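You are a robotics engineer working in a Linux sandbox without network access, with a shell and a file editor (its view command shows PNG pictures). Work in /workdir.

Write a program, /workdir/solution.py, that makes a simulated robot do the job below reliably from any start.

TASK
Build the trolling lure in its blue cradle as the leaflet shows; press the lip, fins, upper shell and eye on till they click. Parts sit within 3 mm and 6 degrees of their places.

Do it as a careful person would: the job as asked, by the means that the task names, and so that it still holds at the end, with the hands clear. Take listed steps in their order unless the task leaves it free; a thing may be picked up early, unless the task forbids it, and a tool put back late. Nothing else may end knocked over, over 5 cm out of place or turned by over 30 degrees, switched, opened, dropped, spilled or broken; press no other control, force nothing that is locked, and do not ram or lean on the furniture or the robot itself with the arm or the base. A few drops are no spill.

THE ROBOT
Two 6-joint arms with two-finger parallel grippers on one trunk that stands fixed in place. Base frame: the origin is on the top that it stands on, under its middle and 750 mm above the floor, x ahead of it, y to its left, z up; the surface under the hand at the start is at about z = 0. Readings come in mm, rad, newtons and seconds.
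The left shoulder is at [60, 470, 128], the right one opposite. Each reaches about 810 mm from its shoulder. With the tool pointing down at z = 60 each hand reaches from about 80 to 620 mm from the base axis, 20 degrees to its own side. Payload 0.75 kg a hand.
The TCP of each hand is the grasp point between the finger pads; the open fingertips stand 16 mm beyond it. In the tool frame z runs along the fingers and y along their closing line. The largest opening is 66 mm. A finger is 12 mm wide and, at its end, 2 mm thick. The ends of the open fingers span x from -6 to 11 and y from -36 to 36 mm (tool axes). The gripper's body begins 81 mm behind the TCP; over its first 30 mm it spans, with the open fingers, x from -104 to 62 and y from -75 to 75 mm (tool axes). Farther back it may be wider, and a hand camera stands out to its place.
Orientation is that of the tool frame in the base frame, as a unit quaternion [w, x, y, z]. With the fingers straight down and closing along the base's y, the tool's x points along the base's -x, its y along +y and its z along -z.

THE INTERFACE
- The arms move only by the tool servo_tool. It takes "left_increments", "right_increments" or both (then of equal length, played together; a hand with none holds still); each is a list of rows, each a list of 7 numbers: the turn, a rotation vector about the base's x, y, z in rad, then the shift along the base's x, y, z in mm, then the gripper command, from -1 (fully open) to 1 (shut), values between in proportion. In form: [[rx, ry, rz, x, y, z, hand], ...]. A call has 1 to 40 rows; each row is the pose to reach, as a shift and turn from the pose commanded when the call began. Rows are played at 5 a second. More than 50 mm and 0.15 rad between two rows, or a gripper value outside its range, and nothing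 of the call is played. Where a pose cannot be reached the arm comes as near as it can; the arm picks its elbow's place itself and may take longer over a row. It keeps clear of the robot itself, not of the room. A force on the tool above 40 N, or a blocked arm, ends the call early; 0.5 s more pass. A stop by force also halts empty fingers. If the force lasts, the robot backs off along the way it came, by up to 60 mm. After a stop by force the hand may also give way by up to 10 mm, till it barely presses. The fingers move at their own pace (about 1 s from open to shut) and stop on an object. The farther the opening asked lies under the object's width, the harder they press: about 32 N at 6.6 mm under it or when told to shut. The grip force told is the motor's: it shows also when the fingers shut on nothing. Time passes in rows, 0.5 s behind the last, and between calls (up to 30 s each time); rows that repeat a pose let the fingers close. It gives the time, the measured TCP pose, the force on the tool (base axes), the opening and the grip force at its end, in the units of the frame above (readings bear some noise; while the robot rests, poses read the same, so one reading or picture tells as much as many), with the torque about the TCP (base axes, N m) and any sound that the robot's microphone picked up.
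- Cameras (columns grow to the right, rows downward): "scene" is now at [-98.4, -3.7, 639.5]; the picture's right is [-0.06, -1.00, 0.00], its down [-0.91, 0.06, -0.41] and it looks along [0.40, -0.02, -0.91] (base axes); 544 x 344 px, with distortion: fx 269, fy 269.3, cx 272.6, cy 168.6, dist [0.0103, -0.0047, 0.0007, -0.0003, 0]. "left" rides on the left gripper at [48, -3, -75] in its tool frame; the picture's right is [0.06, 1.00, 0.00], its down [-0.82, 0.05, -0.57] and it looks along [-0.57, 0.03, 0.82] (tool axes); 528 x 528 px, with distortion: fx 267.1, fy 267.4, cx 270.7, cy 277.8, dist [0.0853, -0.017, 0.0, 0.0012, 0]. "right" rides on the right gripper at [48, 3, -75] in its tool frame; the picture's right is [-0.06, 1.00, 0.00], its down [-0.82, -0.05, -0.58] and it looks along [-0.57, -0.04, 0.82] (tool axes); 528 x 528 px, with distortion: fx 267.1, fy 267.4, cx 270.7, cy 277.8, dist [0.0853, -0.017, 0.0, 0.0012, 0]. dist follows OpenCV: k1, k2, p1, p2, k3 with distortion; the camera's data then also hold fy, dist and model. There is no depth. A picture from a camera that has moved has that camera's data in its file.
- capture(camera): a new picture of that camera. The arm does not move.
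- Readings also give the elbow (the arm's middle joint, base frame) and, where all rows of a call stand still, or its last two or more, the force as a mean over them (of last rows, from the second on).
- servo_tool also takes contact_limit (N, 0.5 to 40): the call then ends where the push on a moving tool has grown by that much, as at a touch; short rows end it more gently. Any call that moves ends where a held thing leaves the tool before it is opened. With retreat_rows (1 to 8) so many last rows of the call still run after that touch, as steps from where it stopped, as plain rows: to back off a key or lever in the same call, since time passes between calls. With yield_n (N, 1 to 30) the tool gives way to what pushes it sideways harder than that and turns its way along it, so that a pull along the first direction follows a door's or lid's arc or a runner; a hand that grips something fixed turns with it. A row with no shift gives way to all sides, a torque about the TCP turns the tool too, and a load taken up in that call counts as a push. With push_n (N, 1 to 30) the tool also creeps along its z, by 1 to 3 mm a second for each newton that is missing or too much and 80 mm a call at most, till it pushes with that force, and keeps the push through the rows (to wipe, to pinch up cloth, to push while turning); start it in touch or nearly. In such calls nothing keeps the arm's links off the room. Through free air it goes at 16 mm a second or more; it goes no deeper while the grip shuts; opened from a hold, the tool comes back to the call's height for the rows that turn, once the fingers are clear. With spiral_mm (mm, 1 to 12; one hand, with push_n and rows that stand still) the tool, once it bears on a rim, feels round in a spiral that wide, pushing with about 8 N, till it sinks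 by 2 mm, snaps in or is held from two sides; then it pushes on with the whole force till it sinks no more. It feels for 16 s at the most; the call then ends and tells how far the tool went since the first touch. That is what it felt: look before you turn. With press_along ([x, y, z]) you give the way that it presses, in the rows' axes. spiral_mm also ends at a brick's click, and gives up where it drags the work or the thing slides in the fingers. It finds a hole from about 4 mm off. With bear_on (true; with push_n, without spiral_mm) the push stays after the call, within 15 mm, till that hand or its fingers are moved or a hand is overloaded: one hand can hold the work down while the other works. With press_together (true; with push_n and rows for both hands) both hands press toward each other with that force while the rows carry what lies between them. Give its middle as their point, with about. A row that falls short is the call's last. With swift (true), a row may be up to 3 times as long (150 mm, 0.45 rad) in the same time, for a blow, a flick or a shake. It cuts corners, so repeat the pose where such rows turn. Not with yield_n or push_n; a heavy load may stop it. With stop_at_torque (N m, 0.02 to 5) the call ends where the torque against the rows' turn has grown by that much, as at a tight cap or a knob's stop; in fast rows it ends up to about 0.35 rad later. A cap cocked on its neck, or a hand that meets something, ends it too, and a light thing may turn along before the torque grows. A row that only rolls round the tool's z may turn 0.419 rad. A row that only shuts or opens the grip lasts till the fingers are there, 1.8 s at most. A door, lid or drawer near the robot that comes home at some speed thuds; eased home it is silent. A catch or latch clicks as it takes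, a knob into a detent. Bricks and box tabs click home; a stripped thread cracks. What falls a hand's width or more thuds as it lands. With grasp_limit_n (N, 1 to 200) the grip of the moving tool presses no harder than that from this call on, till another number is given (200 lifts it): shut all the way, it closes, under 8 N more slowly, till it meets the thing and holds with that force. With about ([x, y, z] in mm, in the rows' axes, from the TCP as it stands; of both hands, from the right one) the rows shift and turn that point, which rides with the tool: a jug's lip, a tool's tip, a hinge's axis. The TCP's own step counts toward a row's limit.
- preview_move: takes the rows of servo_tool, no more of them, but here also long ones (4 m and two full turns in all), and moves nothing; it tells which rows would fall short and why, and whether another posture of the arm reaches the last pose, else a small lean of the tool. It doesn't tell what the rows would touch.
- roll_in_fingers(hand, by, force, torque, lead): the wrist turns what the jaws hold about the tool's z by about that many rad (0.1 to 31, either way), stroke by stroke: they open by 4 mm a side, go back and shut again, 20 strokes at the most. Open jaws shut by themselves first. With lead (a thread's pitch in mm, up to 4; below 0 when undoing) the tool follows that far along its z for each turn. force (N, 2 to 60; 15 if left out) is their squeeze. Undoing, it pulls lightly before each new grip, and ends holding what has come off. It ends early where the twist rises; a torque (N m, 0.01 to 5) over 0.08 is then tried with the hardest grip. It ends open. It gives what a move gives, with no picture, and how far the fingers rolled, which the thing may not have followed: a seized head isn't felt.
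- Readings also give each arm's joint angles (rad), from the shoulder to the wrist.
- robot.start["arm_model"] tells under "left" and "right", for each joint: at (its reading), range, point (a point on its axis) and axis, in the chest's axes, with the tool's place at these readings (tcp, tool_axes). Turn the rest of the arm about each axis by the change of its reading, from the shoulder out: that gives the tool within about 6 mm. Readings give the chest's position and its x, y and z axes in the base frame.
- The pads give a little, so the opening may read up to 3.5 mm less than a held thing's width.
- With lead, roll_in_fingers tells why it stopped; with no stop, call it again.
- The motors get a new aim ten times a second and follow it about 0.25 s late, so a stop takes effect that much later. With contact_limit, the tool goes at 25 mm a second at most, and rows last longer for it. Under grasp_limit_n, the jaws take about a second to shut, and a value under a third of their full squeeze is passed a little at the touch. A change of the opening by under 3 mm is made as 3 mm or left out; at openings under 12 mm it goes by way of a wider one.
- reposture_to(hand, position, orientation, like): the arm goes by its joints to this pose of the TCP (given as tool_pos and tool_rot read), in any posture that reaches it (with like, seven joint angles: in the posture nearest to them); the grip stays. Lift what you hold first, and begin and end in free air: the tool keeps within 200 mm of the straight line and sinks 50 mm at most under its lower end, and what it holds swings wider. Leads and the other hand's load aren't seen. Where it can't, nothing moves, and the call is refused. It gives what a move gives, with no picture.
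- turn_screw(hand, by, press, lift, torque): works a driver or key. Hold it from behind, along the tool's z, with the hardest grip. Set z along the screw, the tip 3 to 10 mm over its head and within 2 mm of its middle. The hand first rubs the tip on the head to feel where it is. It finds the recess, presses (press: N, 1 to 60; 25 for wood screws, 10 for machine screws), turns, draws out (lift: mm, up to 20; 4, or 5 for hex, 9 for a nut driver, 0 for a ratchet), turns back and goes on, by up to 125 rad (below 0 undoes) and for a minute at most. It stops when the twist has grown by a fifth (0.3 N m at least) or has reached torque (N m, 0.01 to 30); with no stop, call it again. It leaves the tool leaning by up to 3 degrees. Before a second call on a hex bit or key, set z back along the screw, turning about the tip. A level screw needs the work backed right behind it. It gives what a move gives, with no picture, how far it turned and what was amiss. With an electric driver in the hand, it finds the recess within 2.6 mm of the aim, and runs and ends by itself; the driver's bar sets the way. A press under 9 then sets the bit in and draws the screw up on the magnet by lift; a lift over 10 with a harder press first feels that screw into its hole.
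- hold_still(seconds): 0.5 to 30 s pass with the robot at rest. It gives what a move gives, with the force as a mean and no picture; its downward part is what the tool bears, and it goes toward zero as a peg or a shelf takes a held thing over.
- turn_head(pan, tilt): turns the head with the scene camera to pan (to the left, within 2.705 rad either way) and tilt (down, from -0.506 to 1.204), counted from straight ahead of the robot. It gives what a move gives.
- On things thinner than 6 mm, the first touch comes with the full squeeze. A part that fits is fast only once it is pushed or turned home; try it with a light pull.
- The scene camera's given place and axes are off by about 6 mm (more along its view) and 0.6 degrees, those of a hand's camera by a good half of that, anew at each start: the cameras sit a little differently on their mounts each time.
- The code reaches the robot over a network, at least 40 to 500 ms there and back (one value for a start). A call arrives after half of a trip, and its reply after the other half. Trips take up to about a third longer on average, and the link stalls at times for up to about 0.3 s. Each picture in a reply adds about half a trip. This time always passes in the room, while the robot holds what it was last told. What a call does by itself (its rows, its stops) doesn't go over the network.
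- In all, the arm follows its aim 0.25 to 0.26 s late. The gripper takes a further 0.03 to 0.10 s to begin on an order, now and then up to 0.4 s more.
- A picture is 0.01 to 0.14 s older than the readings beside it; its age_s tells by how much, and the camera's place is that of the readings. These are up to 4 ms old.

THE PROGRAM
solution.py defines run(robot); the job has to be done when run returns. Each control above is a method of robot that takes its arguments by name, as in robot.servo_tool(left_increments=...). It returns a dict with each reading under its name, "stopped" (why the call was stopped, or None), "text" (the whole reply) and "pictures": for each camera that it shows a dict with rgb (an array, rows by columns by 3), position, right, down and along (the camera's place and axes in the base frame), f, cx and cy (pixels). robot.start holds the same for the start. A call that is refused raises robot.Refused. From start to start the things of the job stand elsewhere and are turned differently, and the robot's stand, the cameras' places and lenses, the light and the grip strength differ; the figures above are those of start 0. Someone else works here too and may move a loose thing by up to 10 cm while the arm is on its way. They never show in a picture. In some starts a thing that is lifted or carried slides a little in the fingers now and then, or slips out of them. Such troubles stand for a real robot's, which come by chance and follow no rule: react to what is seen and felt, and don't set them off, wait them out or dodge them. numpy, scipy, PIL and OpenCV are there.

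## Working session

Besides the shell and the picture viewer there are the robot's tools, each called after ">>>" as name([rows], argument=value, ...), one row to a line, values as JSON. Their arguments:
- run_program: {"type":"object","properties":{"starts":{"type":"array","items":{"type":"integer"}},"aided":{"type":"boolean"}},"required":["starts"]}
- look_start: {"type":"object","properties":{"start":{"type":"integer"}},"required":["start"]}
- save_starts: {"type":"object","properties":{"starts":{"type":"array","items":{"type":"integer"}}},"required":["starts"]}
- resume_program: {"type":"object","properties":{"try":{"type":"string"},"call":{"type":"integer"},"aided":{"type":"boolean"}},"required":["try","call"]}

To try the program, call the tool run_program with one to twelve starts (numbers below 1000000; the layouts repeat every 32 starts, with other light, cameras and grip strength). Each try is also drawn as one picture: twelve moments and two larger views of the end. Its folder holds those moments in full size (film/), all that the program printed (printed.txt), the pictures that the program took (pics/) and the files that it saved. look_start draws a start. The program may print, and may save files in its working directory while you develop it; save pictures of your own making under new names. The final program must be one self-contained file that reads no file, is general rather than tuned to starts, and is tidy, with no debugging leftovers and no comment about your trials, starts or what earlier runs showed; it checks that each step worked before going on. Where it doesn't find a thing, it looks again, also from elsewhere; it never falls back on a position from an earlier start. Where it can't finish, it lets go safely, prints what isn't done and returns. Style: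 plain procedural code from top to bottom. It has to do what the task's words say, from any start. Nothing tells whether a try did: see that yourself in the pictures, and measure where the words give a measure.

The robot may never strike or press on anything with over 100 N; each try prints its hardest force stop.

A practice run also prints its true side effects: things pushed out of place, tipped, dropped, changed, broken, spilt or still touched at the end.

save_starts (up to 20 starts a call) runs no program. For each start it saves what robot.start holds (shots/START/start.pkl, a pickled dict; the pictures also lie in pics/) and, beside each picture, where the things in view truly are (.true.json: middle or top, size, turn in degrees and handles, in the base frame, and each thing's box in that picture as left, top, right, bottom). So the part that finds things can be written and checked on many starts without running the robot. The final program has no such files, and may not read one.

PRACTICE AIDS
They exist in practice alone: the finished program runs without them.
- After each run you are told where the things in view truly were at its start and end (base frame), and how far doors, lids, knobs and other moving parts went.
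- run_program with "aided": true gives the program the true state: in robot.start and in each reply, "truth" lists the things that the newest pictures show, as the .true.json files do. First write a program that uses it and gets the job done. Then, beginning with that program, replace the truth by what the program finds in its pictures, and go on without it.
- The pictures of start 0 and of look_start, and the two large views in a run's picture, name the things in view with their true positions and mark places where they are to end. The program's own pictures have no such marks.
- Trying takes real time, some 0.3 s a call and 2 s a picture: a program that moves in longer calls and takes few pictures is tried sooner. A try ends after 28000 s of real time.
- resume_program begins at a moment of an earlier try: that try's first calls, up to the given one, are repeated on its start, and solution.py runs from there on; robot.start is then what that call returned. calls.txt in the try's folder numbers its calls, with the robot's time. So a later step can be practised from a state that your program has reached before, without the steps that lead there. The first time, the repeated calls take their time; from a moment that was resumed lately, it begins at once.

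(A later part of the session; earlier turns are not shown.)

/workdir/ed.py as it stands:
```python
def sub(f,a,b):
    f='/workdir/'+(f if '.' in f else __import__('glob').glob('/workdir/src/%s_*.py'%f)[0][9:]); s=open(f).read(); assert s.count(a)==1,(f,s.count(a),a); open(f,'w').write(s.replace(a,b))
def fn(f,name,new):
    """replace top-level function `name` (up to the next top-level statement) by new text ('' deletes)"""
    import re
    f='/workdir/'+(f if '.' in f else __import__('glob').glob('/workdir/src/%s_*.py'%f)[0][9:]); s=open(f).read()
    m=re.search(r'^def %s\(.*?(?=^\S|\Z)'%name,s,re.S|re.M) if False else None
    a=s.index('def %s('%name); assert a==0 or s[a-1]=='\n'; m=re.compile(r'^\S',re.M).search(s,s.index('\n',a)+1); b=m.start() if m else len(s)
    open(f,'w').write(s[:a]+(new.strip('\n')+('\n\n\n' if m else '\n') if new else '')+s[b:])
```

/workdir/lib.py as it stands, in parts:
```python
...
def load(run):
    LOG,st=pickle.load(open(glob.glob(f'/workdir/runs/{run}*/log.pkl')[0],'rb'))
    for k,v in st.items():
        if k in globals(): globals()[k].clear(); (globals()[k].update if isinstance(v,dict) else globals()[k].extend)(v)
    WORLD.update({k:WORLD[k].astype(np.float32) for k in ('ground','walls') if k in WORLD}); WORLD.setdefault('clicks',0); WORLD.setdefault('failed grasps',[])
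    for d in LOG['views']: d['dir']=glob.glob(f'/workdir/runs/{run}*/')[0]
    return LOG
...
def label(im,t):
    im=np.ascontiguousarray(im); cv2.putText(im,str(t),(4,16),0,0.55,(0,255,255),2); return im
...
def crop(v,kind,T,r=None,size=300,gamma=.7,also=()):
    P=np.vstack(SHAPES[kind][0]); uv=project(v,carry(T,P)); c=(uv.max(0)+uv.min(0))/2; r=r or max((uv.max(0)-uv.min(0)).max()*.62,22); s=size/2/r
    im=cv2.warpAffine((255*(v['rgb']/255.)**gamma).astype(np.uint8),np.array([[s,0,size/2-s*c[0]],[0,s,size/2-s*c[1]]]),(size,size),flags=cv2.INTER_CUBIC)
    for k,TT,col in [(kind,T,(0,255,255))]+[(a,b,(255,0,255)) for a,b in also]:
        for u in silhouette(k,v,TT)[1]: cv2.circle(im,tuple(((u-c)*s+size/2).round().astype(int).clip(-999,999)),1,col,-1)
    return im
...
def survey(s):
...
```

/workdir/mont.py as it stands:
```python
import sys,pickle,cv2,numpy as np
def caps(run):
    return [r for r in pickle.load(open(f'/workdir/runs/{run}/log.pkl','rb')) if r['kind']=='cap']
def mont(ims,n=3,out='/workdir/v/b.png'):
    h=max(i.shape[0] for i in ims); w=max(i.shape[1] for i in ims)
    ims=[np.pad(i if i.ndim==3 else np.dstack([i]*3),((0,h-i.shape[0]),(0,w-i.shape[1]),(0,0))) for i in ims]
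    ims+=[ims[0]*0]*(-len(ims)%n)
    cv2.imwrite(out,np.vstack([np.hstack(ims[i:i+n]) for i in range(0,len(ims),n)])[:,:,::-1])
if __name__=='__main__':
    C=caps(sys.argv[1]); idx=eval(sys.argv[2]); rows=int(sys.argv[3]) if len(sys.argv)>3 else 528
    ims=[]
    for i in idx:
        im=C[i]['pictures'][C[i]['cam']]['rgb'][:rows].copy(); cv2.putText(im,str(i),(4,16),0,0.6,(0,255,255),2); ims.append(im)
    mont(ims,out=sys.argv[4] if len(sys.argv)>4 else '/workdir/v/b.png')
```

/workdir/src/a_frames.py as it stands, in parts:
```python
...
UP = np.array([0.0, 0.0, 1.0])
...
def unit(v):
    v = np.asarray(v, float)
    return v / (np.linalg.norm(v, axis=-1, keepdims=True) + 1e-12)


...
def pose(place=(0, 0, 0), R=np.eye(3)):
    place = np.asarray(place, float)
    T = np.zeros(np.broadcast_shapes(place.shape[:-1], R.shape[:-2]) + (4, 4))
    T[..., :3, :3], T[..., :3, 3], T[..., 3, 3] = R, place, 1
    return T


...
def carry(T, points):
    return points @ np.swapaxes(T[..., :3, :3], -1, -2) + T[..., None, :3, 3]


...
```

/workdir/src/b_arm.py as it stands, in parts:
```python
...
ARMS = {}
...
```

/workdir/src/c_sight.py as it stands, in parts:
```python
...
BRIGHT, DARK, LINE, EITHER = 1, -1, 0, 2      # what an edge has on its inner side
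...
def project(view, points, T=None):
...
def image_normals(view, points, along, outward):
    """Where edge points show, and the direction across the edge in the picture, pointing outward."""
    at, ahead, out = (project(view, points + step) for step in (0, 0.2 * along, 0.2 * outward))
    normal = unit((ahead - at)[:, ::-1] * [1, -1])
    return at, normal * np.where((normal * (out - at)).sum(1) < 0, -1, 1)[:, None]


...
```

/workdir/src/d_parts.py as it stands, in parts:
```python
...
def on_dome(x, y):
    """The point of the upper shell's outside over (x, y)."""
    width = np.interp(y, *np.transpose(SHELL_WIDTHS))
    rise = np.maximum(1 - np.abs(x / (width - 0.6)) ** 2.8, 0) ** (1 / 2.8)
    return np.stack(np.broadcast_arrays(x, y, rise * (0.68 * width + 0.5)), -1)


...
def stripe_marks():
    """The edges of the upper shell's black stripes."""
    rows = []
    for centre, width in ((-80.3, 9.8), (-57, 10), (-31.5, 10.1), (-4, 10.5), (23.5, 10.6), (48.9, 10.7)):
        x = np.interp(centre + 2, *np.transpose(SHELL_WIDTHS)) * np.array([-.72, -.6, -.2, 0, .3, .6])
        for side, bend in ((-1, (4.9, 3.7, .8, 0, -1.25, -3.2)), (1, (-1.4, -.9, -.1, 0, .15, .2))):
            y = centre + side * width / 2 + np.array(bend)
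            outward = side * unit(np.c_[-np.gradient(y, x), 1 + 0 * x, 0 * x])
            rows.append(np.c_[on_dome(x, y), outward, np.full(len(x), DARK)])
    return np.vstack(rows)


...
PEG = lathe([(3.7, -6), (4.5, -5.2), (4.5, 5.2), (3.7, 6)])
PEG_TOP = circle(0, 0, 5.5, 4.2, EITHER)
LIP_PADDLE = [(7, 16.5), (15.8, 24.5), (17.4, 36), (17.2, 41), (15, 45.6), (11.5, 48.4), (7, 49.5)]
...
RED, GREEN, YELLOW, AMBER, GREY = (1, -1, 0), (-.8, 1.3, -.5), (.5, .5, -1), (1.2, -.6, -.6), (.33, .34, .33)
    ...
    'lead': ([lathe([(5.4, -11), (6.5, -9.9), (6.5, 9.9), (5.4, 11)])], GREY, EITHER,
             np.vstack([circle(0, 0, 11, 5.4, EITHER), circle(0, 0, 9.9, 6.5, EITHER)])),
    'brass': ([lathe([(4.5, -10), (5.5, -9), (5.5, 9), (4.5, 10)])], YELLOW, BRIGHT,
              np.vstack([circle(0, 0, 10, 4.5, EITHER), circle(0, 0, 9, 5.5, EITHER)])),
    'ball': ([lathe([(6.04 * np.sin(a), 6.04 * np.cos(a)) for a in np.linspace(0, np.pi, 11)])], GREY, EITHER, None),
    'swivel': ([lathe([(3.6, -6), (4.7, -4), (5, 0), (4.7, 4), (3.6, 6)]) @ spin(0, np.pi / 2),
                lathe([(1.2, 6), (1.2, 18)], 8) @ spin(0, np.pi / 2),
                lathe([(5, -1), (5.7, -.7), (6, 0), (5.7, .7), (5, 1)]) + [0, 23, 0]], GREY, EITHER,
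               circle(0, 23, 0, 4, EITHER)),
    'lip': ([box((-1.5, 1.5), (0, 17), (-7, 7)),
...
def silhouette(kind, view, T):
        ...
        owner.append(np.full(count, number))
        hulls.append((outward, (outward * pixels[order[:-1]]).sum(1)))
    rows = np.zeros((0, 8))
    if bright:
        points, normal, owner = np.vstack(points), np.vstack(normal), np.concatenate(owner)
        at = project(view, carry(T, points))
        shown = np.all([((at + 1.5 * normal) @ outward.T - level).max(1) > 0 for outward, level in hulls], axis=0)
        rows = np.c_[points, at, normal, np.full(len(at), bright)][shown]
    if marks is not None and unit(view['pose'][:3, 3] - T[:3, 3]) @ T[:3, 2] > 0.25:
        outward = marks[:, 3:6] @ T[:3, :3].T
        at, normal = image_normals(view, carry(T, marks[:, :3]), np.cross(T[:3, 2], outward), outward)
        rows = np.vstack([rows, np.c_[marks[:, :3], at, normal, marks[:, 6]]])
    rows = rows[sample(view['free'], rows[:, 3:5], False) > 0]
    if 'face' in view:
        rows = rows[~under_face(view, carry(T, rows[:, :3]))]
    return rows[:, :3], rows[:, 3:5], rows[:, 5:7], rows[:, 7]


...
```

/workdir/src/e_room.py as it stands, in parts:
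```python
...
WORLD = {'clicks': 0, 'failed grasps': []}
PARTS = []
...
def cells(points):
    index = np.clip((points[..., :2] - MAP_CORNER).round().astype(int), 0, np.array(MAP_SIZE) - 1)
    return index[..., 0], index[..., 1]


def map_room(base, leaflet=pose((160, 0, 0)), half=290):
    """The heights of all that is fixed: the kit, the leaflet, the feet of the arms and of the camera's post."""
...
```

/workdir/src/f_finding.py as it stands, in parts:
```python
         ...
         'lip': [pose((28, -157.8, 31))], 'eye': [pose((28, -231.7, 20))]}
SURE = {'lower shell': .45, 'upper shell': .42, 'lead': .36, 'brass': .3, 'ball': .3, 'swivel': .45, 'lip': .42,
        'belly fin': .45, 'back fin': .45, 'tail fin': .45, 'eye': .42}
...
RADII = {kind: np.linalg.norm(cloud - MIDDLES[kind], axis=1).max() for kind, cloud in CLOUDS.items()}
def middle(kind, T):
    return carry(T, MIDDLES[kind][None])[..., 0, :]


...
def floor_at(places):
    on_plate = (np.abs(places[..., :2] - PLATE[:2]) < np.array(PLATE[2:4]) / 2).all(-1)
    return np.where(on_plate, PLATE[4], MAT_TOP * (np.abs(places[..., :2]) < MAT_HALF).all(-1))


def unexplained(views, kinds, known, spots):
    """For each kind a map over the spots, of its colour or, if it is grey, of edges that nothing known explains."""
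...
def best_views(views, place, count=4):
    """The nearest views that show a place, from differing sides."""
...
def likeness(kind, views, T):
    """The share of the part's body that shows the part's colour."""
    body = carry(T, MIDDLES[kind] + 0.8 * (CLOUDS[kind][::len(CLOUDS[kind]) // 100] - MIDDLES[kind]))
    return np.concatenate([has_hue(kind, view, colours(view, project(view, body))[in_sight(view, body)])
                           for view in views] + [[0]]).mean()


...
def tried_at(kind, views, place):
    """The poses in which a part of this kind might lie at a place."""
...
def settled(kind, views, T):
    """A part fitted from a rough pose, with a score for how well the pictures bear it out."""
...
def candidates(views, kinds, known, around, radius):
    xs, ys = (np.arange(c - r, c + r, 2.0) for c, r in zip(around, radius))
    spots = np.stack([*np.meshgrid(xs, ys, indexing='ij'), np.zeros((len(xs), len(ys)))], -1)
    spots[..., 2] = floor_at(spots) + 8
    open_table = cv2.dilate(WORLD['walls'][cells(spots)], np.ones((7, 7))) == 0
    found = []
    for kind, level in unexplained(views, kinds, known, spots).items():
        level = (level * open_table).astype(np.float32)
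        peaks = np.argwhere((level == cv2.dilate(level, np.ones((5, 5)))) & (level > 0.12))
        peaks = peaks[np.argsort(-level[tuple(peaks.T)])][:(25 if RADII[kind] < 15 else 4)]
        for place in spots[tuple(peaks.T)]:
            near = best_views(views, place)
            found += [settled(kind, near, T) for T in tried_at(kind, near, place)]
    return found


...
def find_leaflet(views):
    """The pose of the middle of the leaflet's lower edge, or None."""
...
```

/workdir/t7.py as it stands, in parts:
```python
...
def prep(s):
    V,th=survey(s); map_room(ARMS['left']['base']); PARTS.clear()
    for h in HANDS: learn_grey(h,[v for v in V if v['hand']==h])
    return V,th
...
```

```bash
cd /workdir; cat t7.py; cat > t35.py <<'E'
exec(open('lib.py').read())
ims=[]
for s in eval(sys.argv[2]):
    V,th=survey(s)
    for k,c,t in th:
        if k==sys.argv[1]:
            for v in best_views(V,c,int(sys.argv[3])):
                T=pose(c); u=project(v,c[None])[0]; r=float(sys.argv[4])*267/np.linalg.norm(v['pose'][:3,3]-c); size=190; sc=size/2/r
                ims.append(label(cv2.warpAffine((255*(v['rgb']/255.)**.7).astype(np.uint8),np.array([[sc,0,size/2-sc*u[0]],[0,sc,size/2-sc*u[1]]]),(size,size),flags=cv2.INTER_CUBIC),s))
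mont(ims,8)
E
python3 t35.py lip "(32,33,37,38,39,40,44,45)" 4 36
```

```text
from lib import *
def prep(s):
    V,th=survey(s); map_room(ARMS['left']['base']); PARTS.clear()
    for h in HANDS: learn_grey(h,[v for v in V if v['hand']==h])
    return V,th
if __name__=='__main__':
  _acc=accept; ALL=[]
  def accept(found,least): ALL.extend(found); _acc(found,least)
  for s in eval(sys.argv[1]):
    V,th=prep(s); t=time.time(); ALL.clear()
    Lf=find_leaflet(V)
    if Lf is not None: map_room(ARMS['left']['base'],Lf,216)
    find_parts(V); o=[]
    for p in PARTS:
        e=min([np.linalg.norm(middle(p['kind'],p['pose'])-c) for k,c,_ in th if k==p['kind']]+[99])
        if p['kind'] not in('swivel','lower shell','upper shell') or e>3: o.append('%s%d%s'%(p['kind'][:2],100*p['score'],'' if e<1.5 else '(%.0f)'%e if e<6 else '(BAD%s)'%middle(p['kind'],p['pose']).astype(int)))
    bad=sorted([p for p in ALL if min(np.linalg.norm(middle(p['kind'],p['pose'])-c)-(RADII[k] if k==p['kind'] else 0) for k,c,_ in th)>0 and not any(p is q for q in PARTS) and all(apart(p,q) for q in PARTS)],key=lambda p:-p['score']/SURE[p['kind']])
    print(s,'%.0fs'%(time.time()-t),None if Lf is None else Lf[:2,3].astype(int),*o,missing() or '','| next',*['%s%d%s'%(p['kind'][:2],100*p['score'],middle(p['kind'],p['pose']).astype(int)) for p in bad[:1]])
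```

View /workdir/v/b.png

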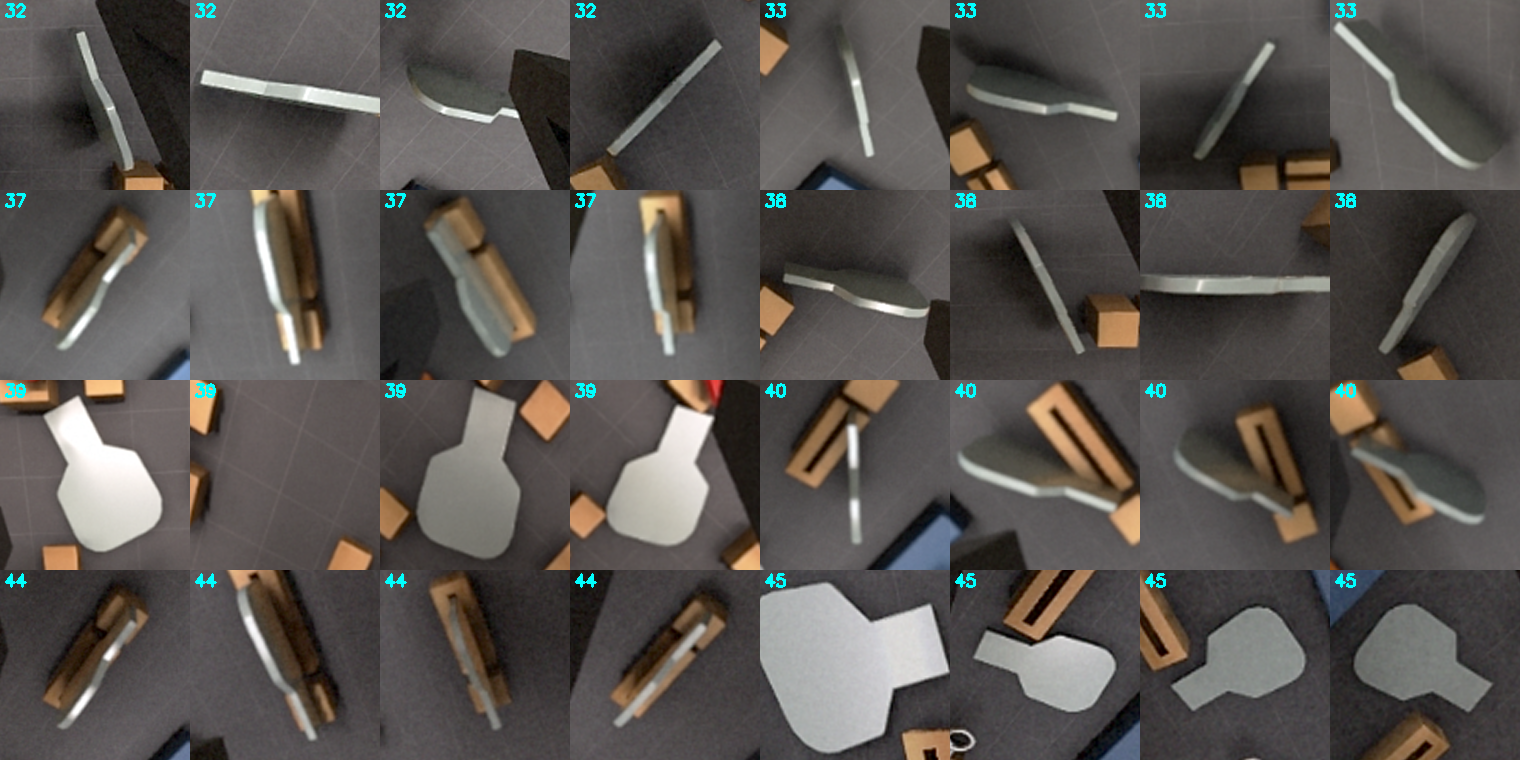

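```bash
cd /workdir; python3 - <<'E'
from ed import *
fn('d','circle','''
def circle(x, y, z, radius, bright, facing=1):
    """Edge points on a circle. Each has a place, an outward direction, the way its face looks and its inner side."""
    angle = np.arange(16) * np.pi / 8
    out = np.c_[np.cos(angle), np.sin(angle), 0 * angle]
    return np.c_[[x, y, z] + radius * out, out, np.tile([0, 0, facing, bright], (16, 1))]


def on_both_ends(z, radius):
    return np.vstack([circle(0, 0, side * z, radius, EITHER, side) for side in (1, -1)])
''')
fn('d','border','''
def border(corners, z, bright, spacing=4):
    """Edge points round a counter-clockwise polygon."""
    rows = []
    for a, b in zip(np.array(corners, float), np.roll(corners, -1, 0)):
        count = int(np.linalg.norm(b - a) / spacing) + 1
        rows += [[*a + (b - a) * (k + 0.5) / count, z, *unit([b[1] - a[1], a[0] - b[0], 0]), *UP, bright]
                 for k in range(count)]
    return np.array(rows)


def lip_rim():
    """Both edges of the lip's narrow rim, which catches the light."""
    half = [(0, 7)] + [(y, z) for z, y in LIP_PADDLE]
    rows = border([(y, -z) for y, z in half] + half[::-1], 0, BRIGHT, 1.5)
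    return np.array([[1.5 * side, y, z, side, 0, 0, 0, out_y, out_z, BRIGHT]
                     for y, z, _, out_y, out_z in rows[:, :5] for side in (1, -1)])
''')
sub('d',"rows.append(np.c_[on_dome(x, y), outward, np.full(len(x), DARK)])","rows.append(np.c_[on_dome(x, y), outward, np.tile([*UP, DARK], (len(x), 1))])")
sub('d',"PEG_TOP = circle(0, 0, 5.5, 4.2, EITHER)","PEG_ENDS = on_both_ends(5.5, 4.2)")
s=open('src/d_parts.py').read().replace('PEG_TOP','PEG_ENDS'); open('src/d_parts.py','w').write(s)
sub('d',"np.vstack([circle(0, 0, 11, 5.4, EITHER), circle(0, 0, 9.9, 6.5, EITHER)])","np.vstack([on_both_ends(11, 5.4), on_both_ends(9.9, 6.5)])")
sub('d',"np.vstack([circle(0, 0, 10, 4.5, EITHER), circle(0, 0, 9, 5.5, EITHER)])","np.vstack([on_both_ends(10, 4.5), on_both_ends(9, 5.5)])")
sub('d',"circle(0, 23, 0, 4, EITHER))","on_both_ends(0, 4) + 23 * np.eye(10)[1])")
sub('d',"            GREY, EITHER, None),\n    'belly","            GREY, EITHER, lip_rim()),\n    'belly")
sub('d',"""    if marks is not None and unit(view['pose'][:3, 3] - T[:3, 3]) @ T[:3, 2] > 0.25:
        outward = marks[:, 3:6] @ T[:3, :3].T
        at, normal = image_normals(view, carry(T, marks[:, :3]), np.cross(T[:3, 2], outward), outward)
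        rows = np.vstack([rows, np.c_[marks[:, :3], at, normal, marks[:, 6]]])
""","""    if marks is not None:
        outward, facing = marks[:, 3:6] @ T[:3, :3].T, marks[:, 6:9] @ T[:3, :3].T
        at, normal = image_normals(view, carry(T, marks[:, :3]), np.cross(facing, outward), outward)
        shown = (facing @ unit(view['pose'][:3, 3] - T[:3, 3]) > 0.25) & (facing[:, 2] > 0.3)
        rows = np.vstack([rows, np.c_[marks[:, :3], at, normal, marks[:, 9]][shown]])
""")
E
cat > t36.py <<'E'
from t7 import *
import lib
for s in (32,33,34,35,37,38,40,41,42,43,44,45,46,47):
    V,th=prep(s); k,c,t=[x for x in th if x[0]=='lip'][0]
    near=best_views(V,c); t0=time.time(); tr=tried_at('lip',near,np.r_[c[:2],18]); f=sorted([settled('lip',near,T) for T in tr],key=lambda p:-p['score'])
    PARTS[:]=[p for p in pickle.load(open('v/parts%d.pkl'%s,'rb'))[0] if p['kind']!='lip']
    xs,ys=np.arange(-250,250,2.),np.arange(-480,480,2.); spots=np.stack([*np.meshgrid(xs,ys,indexing='ij'),np.zeros((len(xs),len(ys)))],-1); spots[...,2]=floor_at(spots)+8
    lv=(unexplained(V,['lip'],PARTS,spots)['lip']*(cv2.dilate(WORLD['walls'][cells(spots)],np.ones((7,7)))==0)).astype(np.float32)
    pk=np.argwhere((lv==cv2.dilate(lv,np.ones((5,5))))&(lv>.05)); pk=pk[np.argsort(-lv[tuple(pk.T)])]; d=np.linalg.norm(spots[tuple(pk.T)][:,:2]-c[:2],axis=1)
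    print(s,t['tilt'],[(round(float(p['score']),2),round(float(np.linalg.norm(middle('lip',p['pose'])-c)),1),round(float(likeness('lip',near,p['pose'])),2)) for p in f[:2]],'peaks',[(int(i),int(d[i]),round(float(lv[tuple(pk[i])]),2)) for i in np.where(d<28)[0][:3]])
E
python3 t36.py
```

```text
32 4 [(0.76, 0.8, 1.0), (0.5, 12.7, 0.96)] peaks [(2, 9, 0.43)]
33 4 [(0.76, 0.1, 1.0), (0.76, 0.1, 1.0)] peaks [(1, 5, 0.43)]
34 0 [(0.74, 0.4, 0.62), (0.22, 18.5, 0.41)] peaks [(11, 10, 0.31)]
35 0 [(0.76, 0.2, 0.56), (0.25, 17.6, 0.42)] peaks [(9, 9, 0.32)]
37 0 [(0.7, 0.6, 0.61), (0.19, 18.1, 0.42)] peaks [(10, 10, 0.32)]
38 4 [(0.78, 0.8, 1.0), (0.61, 3.0, 1.0)] peaks [(4, 18, 0.46), (7, 10, 0.43)]
40 2 [(0.75, 0.9, 0.88), (0.21, 16.5, 0.6)] peaks [(0, 6, 0.49)]
41 4 [(0.76, 0.6, 1.0), (0.76, 0.6, 1.0)] peaks [(0, 10, 0.51)]
42 4 [(0.73, 0.6, 1.0), (0.46, 4.7, 1.0)] peaks [(2, 9, 0.41)]
43 4 [(0.81, 0.2, 0.78), (0.4, 5.2, 0.67)] peaks [(0, 8, 0.58)]
44 0 [(0.7, 1.3, 0.63), (0.46, 11.8, 0.67)] peaks [(10, 9, 0.34)]
45 90 [(0.75, 0.5, 1.0), (0.74, 0.5, 1.0)] peaks [(5, 20, 0.37)]
46 4 [(0.73, 0.5, 0.83), (0.25, 17.2, 0.32)] peaks [(0, 7, 0.52)]
47 0 [(0.74, 0.4, 0.53), (0.23, 20.1, 0.41)] peaks [(15, 12, 0.33)]
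```

```bash
cd /workdir; python3 - <<'E'
from ed import *
sub('f',"[:(25 if RADII[kind] < 15 else 4)]","[:(25 if RADII[kind] < 15 else 12 if kind == 'lip' else 4)]")
sub('f',"'lip': .42","'lip': .48")
E
python3 t7.py "range(32,40)" > v/o1.txt & python3 t7.py "range(40,48)" > v/o2.txt; wait; cat v/o1.txt v/o2.txt; python3 t35.py lead "(33,35,36,43,47,42)" 3 20
```

```text
32 12s [177  -3] ta74(2) ba70 be64(2) br55 ey55(2) br48 le81 le80 ba63(2) ba53(2) ba53(3) li76  | next
33 12s [183  45] ey81(2) ba72 be71(2) br55 br32 ba62 ba53(4) ba52(3) le49 li74(BAD[-256 -114    3]) {'lead': 1, 'tail fin': 1} | next
34 8s [184  90] li73 ey81(2) be72 ta69(2) ba67 br53 br52 le72 ba60(2) ba46(2) le43 ba43(3)  | next
35 8s [176  15] li76 ba70 ey84(2) ta72 ba70 br58 br55 le74 ba59(2) ba50(4) {'lead': 1, 'belly fin': 1} | next
36 8s [179  45] li73 ey82(2) ta79(2) ba67 br57 br45 ba49(2) ba46(4) le45 ba42(2) {'lead': 1, 'belly fin': 1} | next
37 8s [180 -12] li69 be77 ey74(2) ta69(2) ba67 br54 br42 le61 ba57(3) ba55(2) le50 ba47  | next
38 12s [165 -51] ba70(2) ey84 ta79(2) be68 br64 ba58 br50 ba62(2) ba55(3) le49 le43(2) li77  | next
39 10s [187 -24] ba74 ey69 ta65 br57 br49 le68 ba62 ba55 ba50(2) le37 li77(BAD[-259 -432    3]) {'belly fin': 1} | next
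40 12s [186  57] ey78(2) be74(2) ta69(3) ba69 br52 br38 le61 ba57(2) ba53 ba50(2) le45 li75  | next
41 11s [180 -36] ba70(2) ey80 be74(2) ba66 br55 br47 le60 ba48(2) ba44 le40 li76 {'tail fin': 1} | next
42 11s None ey80 be74(2) ba74 ta62(2) br53 br37(3) ba56(3) ba54 le42(BAD[-254   87    7]) le40 ba32(BAD[ -19 -249   14]) li72  | next
43 12s [171  18] ba70 ey79(2) be78(2) ba61 br60 ta60 br54 ba57(2) le43 li80 {'lead': 1, 'ball': 1} | next
44 8s [173  12] li70 ey76 ta72(2) ba69 br57 be57(2) br54 ba61(3) le60 ba57(2) ba56(3) le39(BAD[160  83   3])  | next
45 13s [177 -66] ey81(2) be72 ba69 br59 ta57(5) br56 ba53(2) ba51 le49 le45 {'ball': 1, 'lip': 1} | next
46 11s [183 -12] ey80(2) ta75(2) ba64 br54 br52 be48(2) le52 ba46(4) ba45(3) ba44 le43 li72  | next
47 7s [173   9] li73 ba66 ta64(5) ey62(4) be59 br46 br46 le62 ba54(3) ba53(3) ba50(5) {'lead': 1} | next
```

View /workdir/v/b.png

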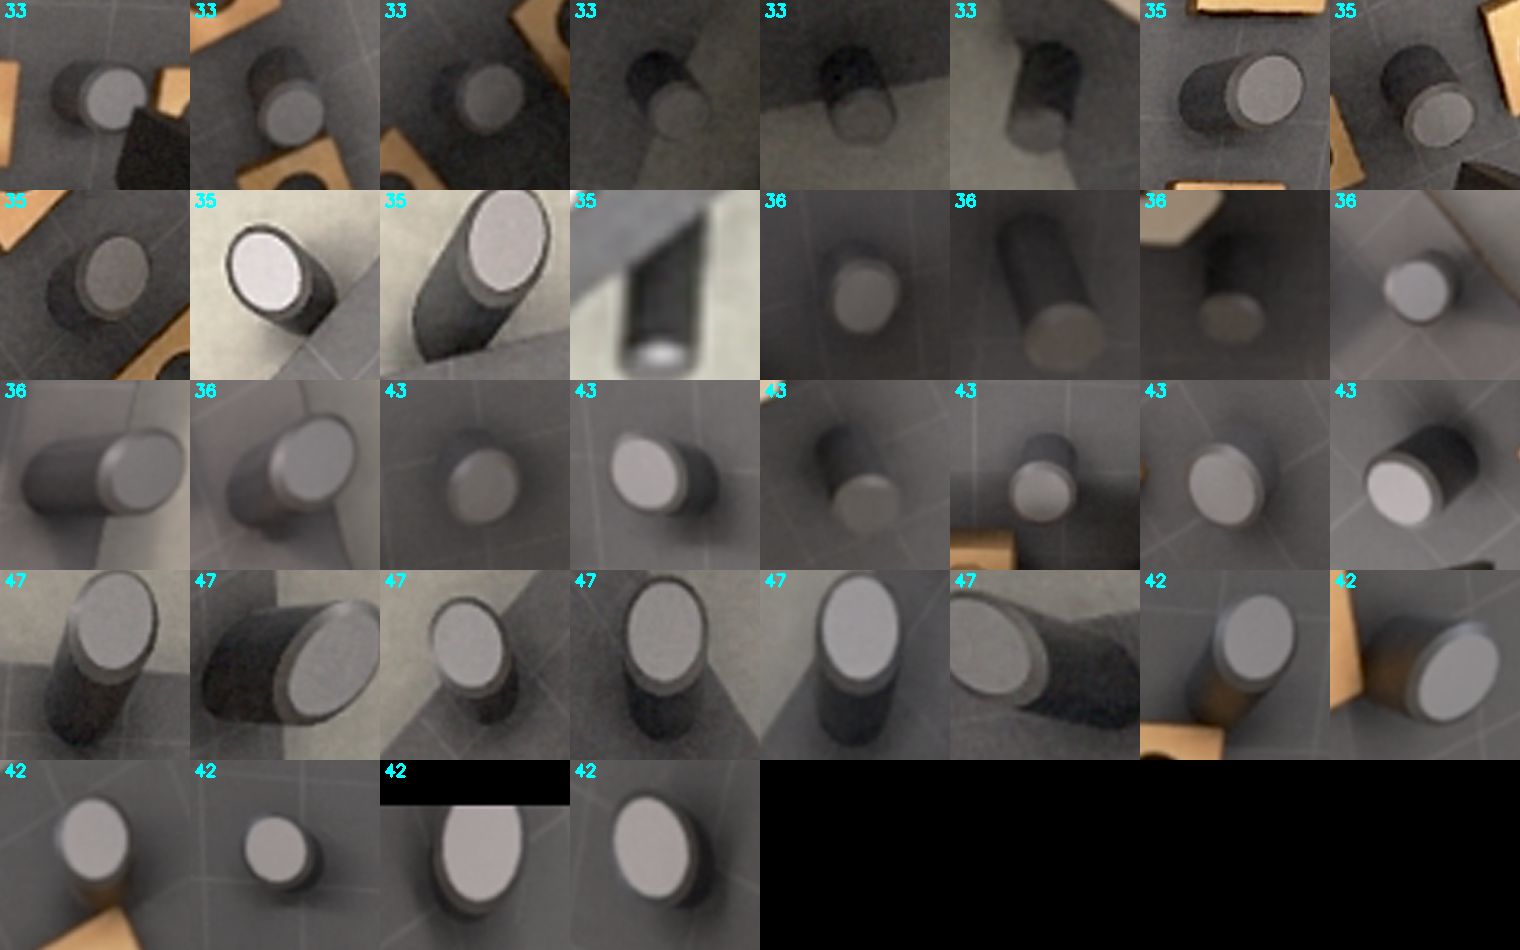

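```bash
cd /workdir; cat > t36.py <<'E'
from t7 import *
for s,kind in eval(sys.argv[1]):
  V,th=prep(s)
  Lf=find_leaflet(V)
  if Lf is not None: map_room(ARMS['left']['base'],Lf,216)
  PARTS[:]=[p for p in pickle.load(open('v/parts%d.pkl'%s,'rb'))[0] if p['kind']!=kind]
  for k,c,t in [x for x in th if x[0]==kind]:
    near=best_views(V,c); tr=tried_at(kind,near,np.r_[c[:2],18]); f=sorted([settled(kind,near,T) for T in tr],key=lambda p:-p['score'])
    print(s,kind,c,t['tilt'],len(near),[(round(float(p['score']),2),round(float(np.linalg.norm(middle(kind,p['pose'])-c)),1),round(float(likeness(kind,near,p['pose'])),2)) for p in f[:2]],end=' ')
    for h in (8,20):
      xs,ys=np.arange(-250,250,2.),np.arange(-480,480,2.); spots=np.stack([*np.meshgrid(xs,ys,indexing='ij'),np.zeros((len(xs),len(ys)))],-1); spots[...,2]=floor_at(spots)+h
      lv=(unexplained(V,[kind],PARTS,spots)[kind]*(cv2.dilate(WORLD['walls'][cells(spots)],np.ones((7,7)))==0)).astype(np.float32)
      pk=np.argwhere((lv==cv2.dilate(lv,np.ones((5,5))))&(lv>.05)); pk=pk[np.argsort(-lv[tuple(pk.T)])]; d=np.linalg.norm(spots[tuple(pk.T)][:,:2]-c[:2],axis=1)
      print('h',h,[(int(i),int(d[i]),round(float(lv[tuple(pk[i])]),2)) for i in np.where(d<RADII[kind])[0][:2]],end=' ')
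    print()
E
python3 t36.py "[(33,'tail fin'),(35,'belly fin'),(36,'belly fin'),(39,'belly fin'),(41,'tail fin'),(45,'lip'),(43,'ball'),(45,'ball')]" >v/o1.txt & python3 t36.py "[(s,'lead') for s in (33,35,36,42,43,44,47)]" > v/o2.txt; wait; cat v/o1.txt v/o2.txt
```

```text
33 tail fin [-105. -257.   24.] 0 4 [(0.73, 2.4, 0.42), (0.27, 12.5, 0.4)] h 8 [(0, 13, 0.24)] h 20 [(0, 7, 0.24)] 
35 belly fin [-154. -141.    9.] 31 4 [(0.27, 3.1, 0.88), (0.0, 3.5, 0.88)] h 8 [(0, 3, 0.73)] h 20 [(0, 6, 0.61)] 
36 belly fin [-152.  -97.    9.] 30 4 [(0.55, 2.9, 0.95), (0.0, 3.1, 0.87)] h 8 [(0, 3, 0.66)] h 20 [(0, 4, 0.47)] 
39 belly fin [-115. -260.   23.] 34 4 [(0.38, 6.3, 0.86), (0.32, 5.2, 0.9)] h 8 [(0, 6, 0.55)] h 20 [(0, 5, 0.46)] 
41 tail fin [-121. -273.   19.] 29 4 [(0.53, 1.0, 1.0), (0.47, 2.1, 0.98)] h 8 [(0, 7, 0.68)] h 20 [(0, 11, 0.62)] 
45 lip [ 10. -87.  12.] 90 4 [(0.75, 0.5, 1.0), (0.74, 0.5, 1.0)] h 8 [(14, 20, 0.37)] h 20 [(13, 17, 0.31)] 
43 ball [-143.  190.   16.] 0 4 [(0.52, 3.5, 1.0)] h 8 [(23, 1, 0.53)] h 20 [(34, 5, 0.39)] 
43 ball [  8. 220.  24.] 0 4 [(0.59, 9.5, 0.75)] h 8 [] h 20 [] 
43 ball [ 27. 179.  16.] 0 4 [(0.56, 1.9, 1.0)] h 8 [(0, 3, 0.79)] h 20 [] 
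45 ball [  7. 131.  16.] 0 4 [(0.51, 2.2, 1.0)] h 8 [(2, 1, 0.76)] h 20 [(17, 3, 0.47)] 
45 ball [-9. 44. 16.] 0 4 [(0.59, 2.1, 1.0)] h 8 [(0, 1, 0.79)] h 20 [] 
45 ball [-135.  140.   16.] 0 4 [(0.0, 4.6, 1.0)] h 8 [(1, 2, 0.77)] h 20 [] 
33 lead [-58. 245.  21.] 0 4 [(0.49, 0.2, 1.0), (0.31, 4.0, 0.94)] h 8 [(15, 3, 0.61)] h 20 [(4, 3, 0.6), (5, 7, 0.59)] 
33 lead [139. 258.  21.] 0 4 [(0.61, 0.3, 1.0), (0.37, 7.7, 1.0)] h 8 [(27, 5, 0.53)] h 20 [(3, 3, 0.61)] 
35 lead [-79. 266.  21.] 0 4 [(0.55, 0.7, 1.0), (0.24, 6.6, 0.99)] h 8 [(24, 5, 0.59)] h 20 [(9, 5, 0.55)] 
35 lead [-152.  194.   11.] 0 3 [(0.7, 0.4, 1.0), (0.0, 6.6, 1.0)] h 8 [(0, 4, 0.72)] h 20 [(1, 8, 0.69)] 
36 lead [ 82. 257.  21.] 0 4 [(0.33, 0.2, 1.0), (0.19, 9.8, 1.0)] h 8 [(20, 5, 0.58)] h 20 [(7, 5, 0.53)] 
36 lead [-80. 299.  21.] 0 4 [(0.45, 0.4, 1.0), (0.18, 5.8, 1.0)] h 8 [(13, 5, 0.61)] h 20 [(5, 5, 0.53)] 
42 lead [-124.  231.   21.] 0 4 [(0.44, 1.3, 0.82), (0.25, 3.7, 0.63)] h 8 [(1, 4, 0.63)] h 20 [(0, 8, 0.62)] 
42 lead [-80. 168.  21.] 0 4 [(0.41, 0.8, 1.0), (0.19, 5.3, 1.0)] h 8 [(0, 4, 0.64)] h 20 [(1, 4, 0.58)] 
43 lead [ 87. 267.  21.] 0 4 [(0.35, 0.4, 1.0), (0.13, 5.2, 1.0)] h 8 [(11, 5, 0.62)] h 20 [(18, 4, 0.49)] 
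43 lead [-18. 186.  21.] 0 4 [(0.44, 0.3, 1.0), (0.15, 8.3, 1.0)] h 8 [(15, 4, 0.6)] h 20 [(13, 4, 0.51)] 
44 lead [  4. 330.  11.] 0 4 [(0.6, 0.3, 1.0), (0.4, 6.9, 1.0)] h 8 [(7, 6, 0.66)] h 20 [(4, 6, 0.64)] 
44 lead [ 20. 285.  21.] 0 4 [(0.37, 0.2, 0.89), (0.23, 8.6, 0.38)] h 8 [(0, 3, 0.73)] h 20 [(0, 9, 0.75)] 
47 lead [-140.  222.   21.] 0 4 [(0.63, 0.5, 1.0), (0.26, 6.7, 1.0)] h 8 [(10, 4, 0.65)] h 20 [(6, 8, 0.57)] 
47 lead [-137.    4.   21.] 0 4 [(0.68, 0.1, 1.0), (0.33, 6.2, 1.0)] h 8 [(24, 3, 0.55)] h 20 [(4, 3, 0.6)] 
```

```bash
cd /workdir; cat > t37.py <<'E'
from t7 import *
ims=[]
for s,kind,c in ((33,'lip',(-256,-114)),(39,'lip',(-259,-432)),(42,'lead',(-254,87)),(44,'lead',(160,83)),(42,'ball',(-19,-249))):
  V,th=prep(s); c=np.r_[c,8]; near=best_views(V,c)
  f=sorted([settled(kind,near,T) for T in tried_at(kind,near,c)],key=lambda p:-p['score'])
  print(s,len(near),ARMS['left']['base'][:2,3])
  for v in near[:2]: ims.append(label(crop(v,kind,f[0]['pose'],r=40,size=190),s))
for s in (43,45):
  V,th=prep(s)
  for k,c,t in th:
    if k=='ball':
      near=best_views(V,c); T=settled('ball',near,pose(c))['pose']; print(T[:3,3]-c)
      for v in near[:3]: ims.append(label(crop(v,'ball',pose(c),r=18,size=190),s))
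mont(ims,8)
E
python3 t37.py
```

```text
33 1 [-220.  -44.]
39 1 [-369.  -65.]
42 1 [-219.   -8.]
44 4 [-316.9    46.84]
42 4 [-219.   -8.]
[-0.06 -0.01  0.03]
[-0.44  0.07 -1.11]
[ 0.77  0.13 -1.74]
[ 0.37 -0.71 -2.05]
[ 0.46  0.89 -1.9 ]
[-1.95 -0.53 -4.12]
```

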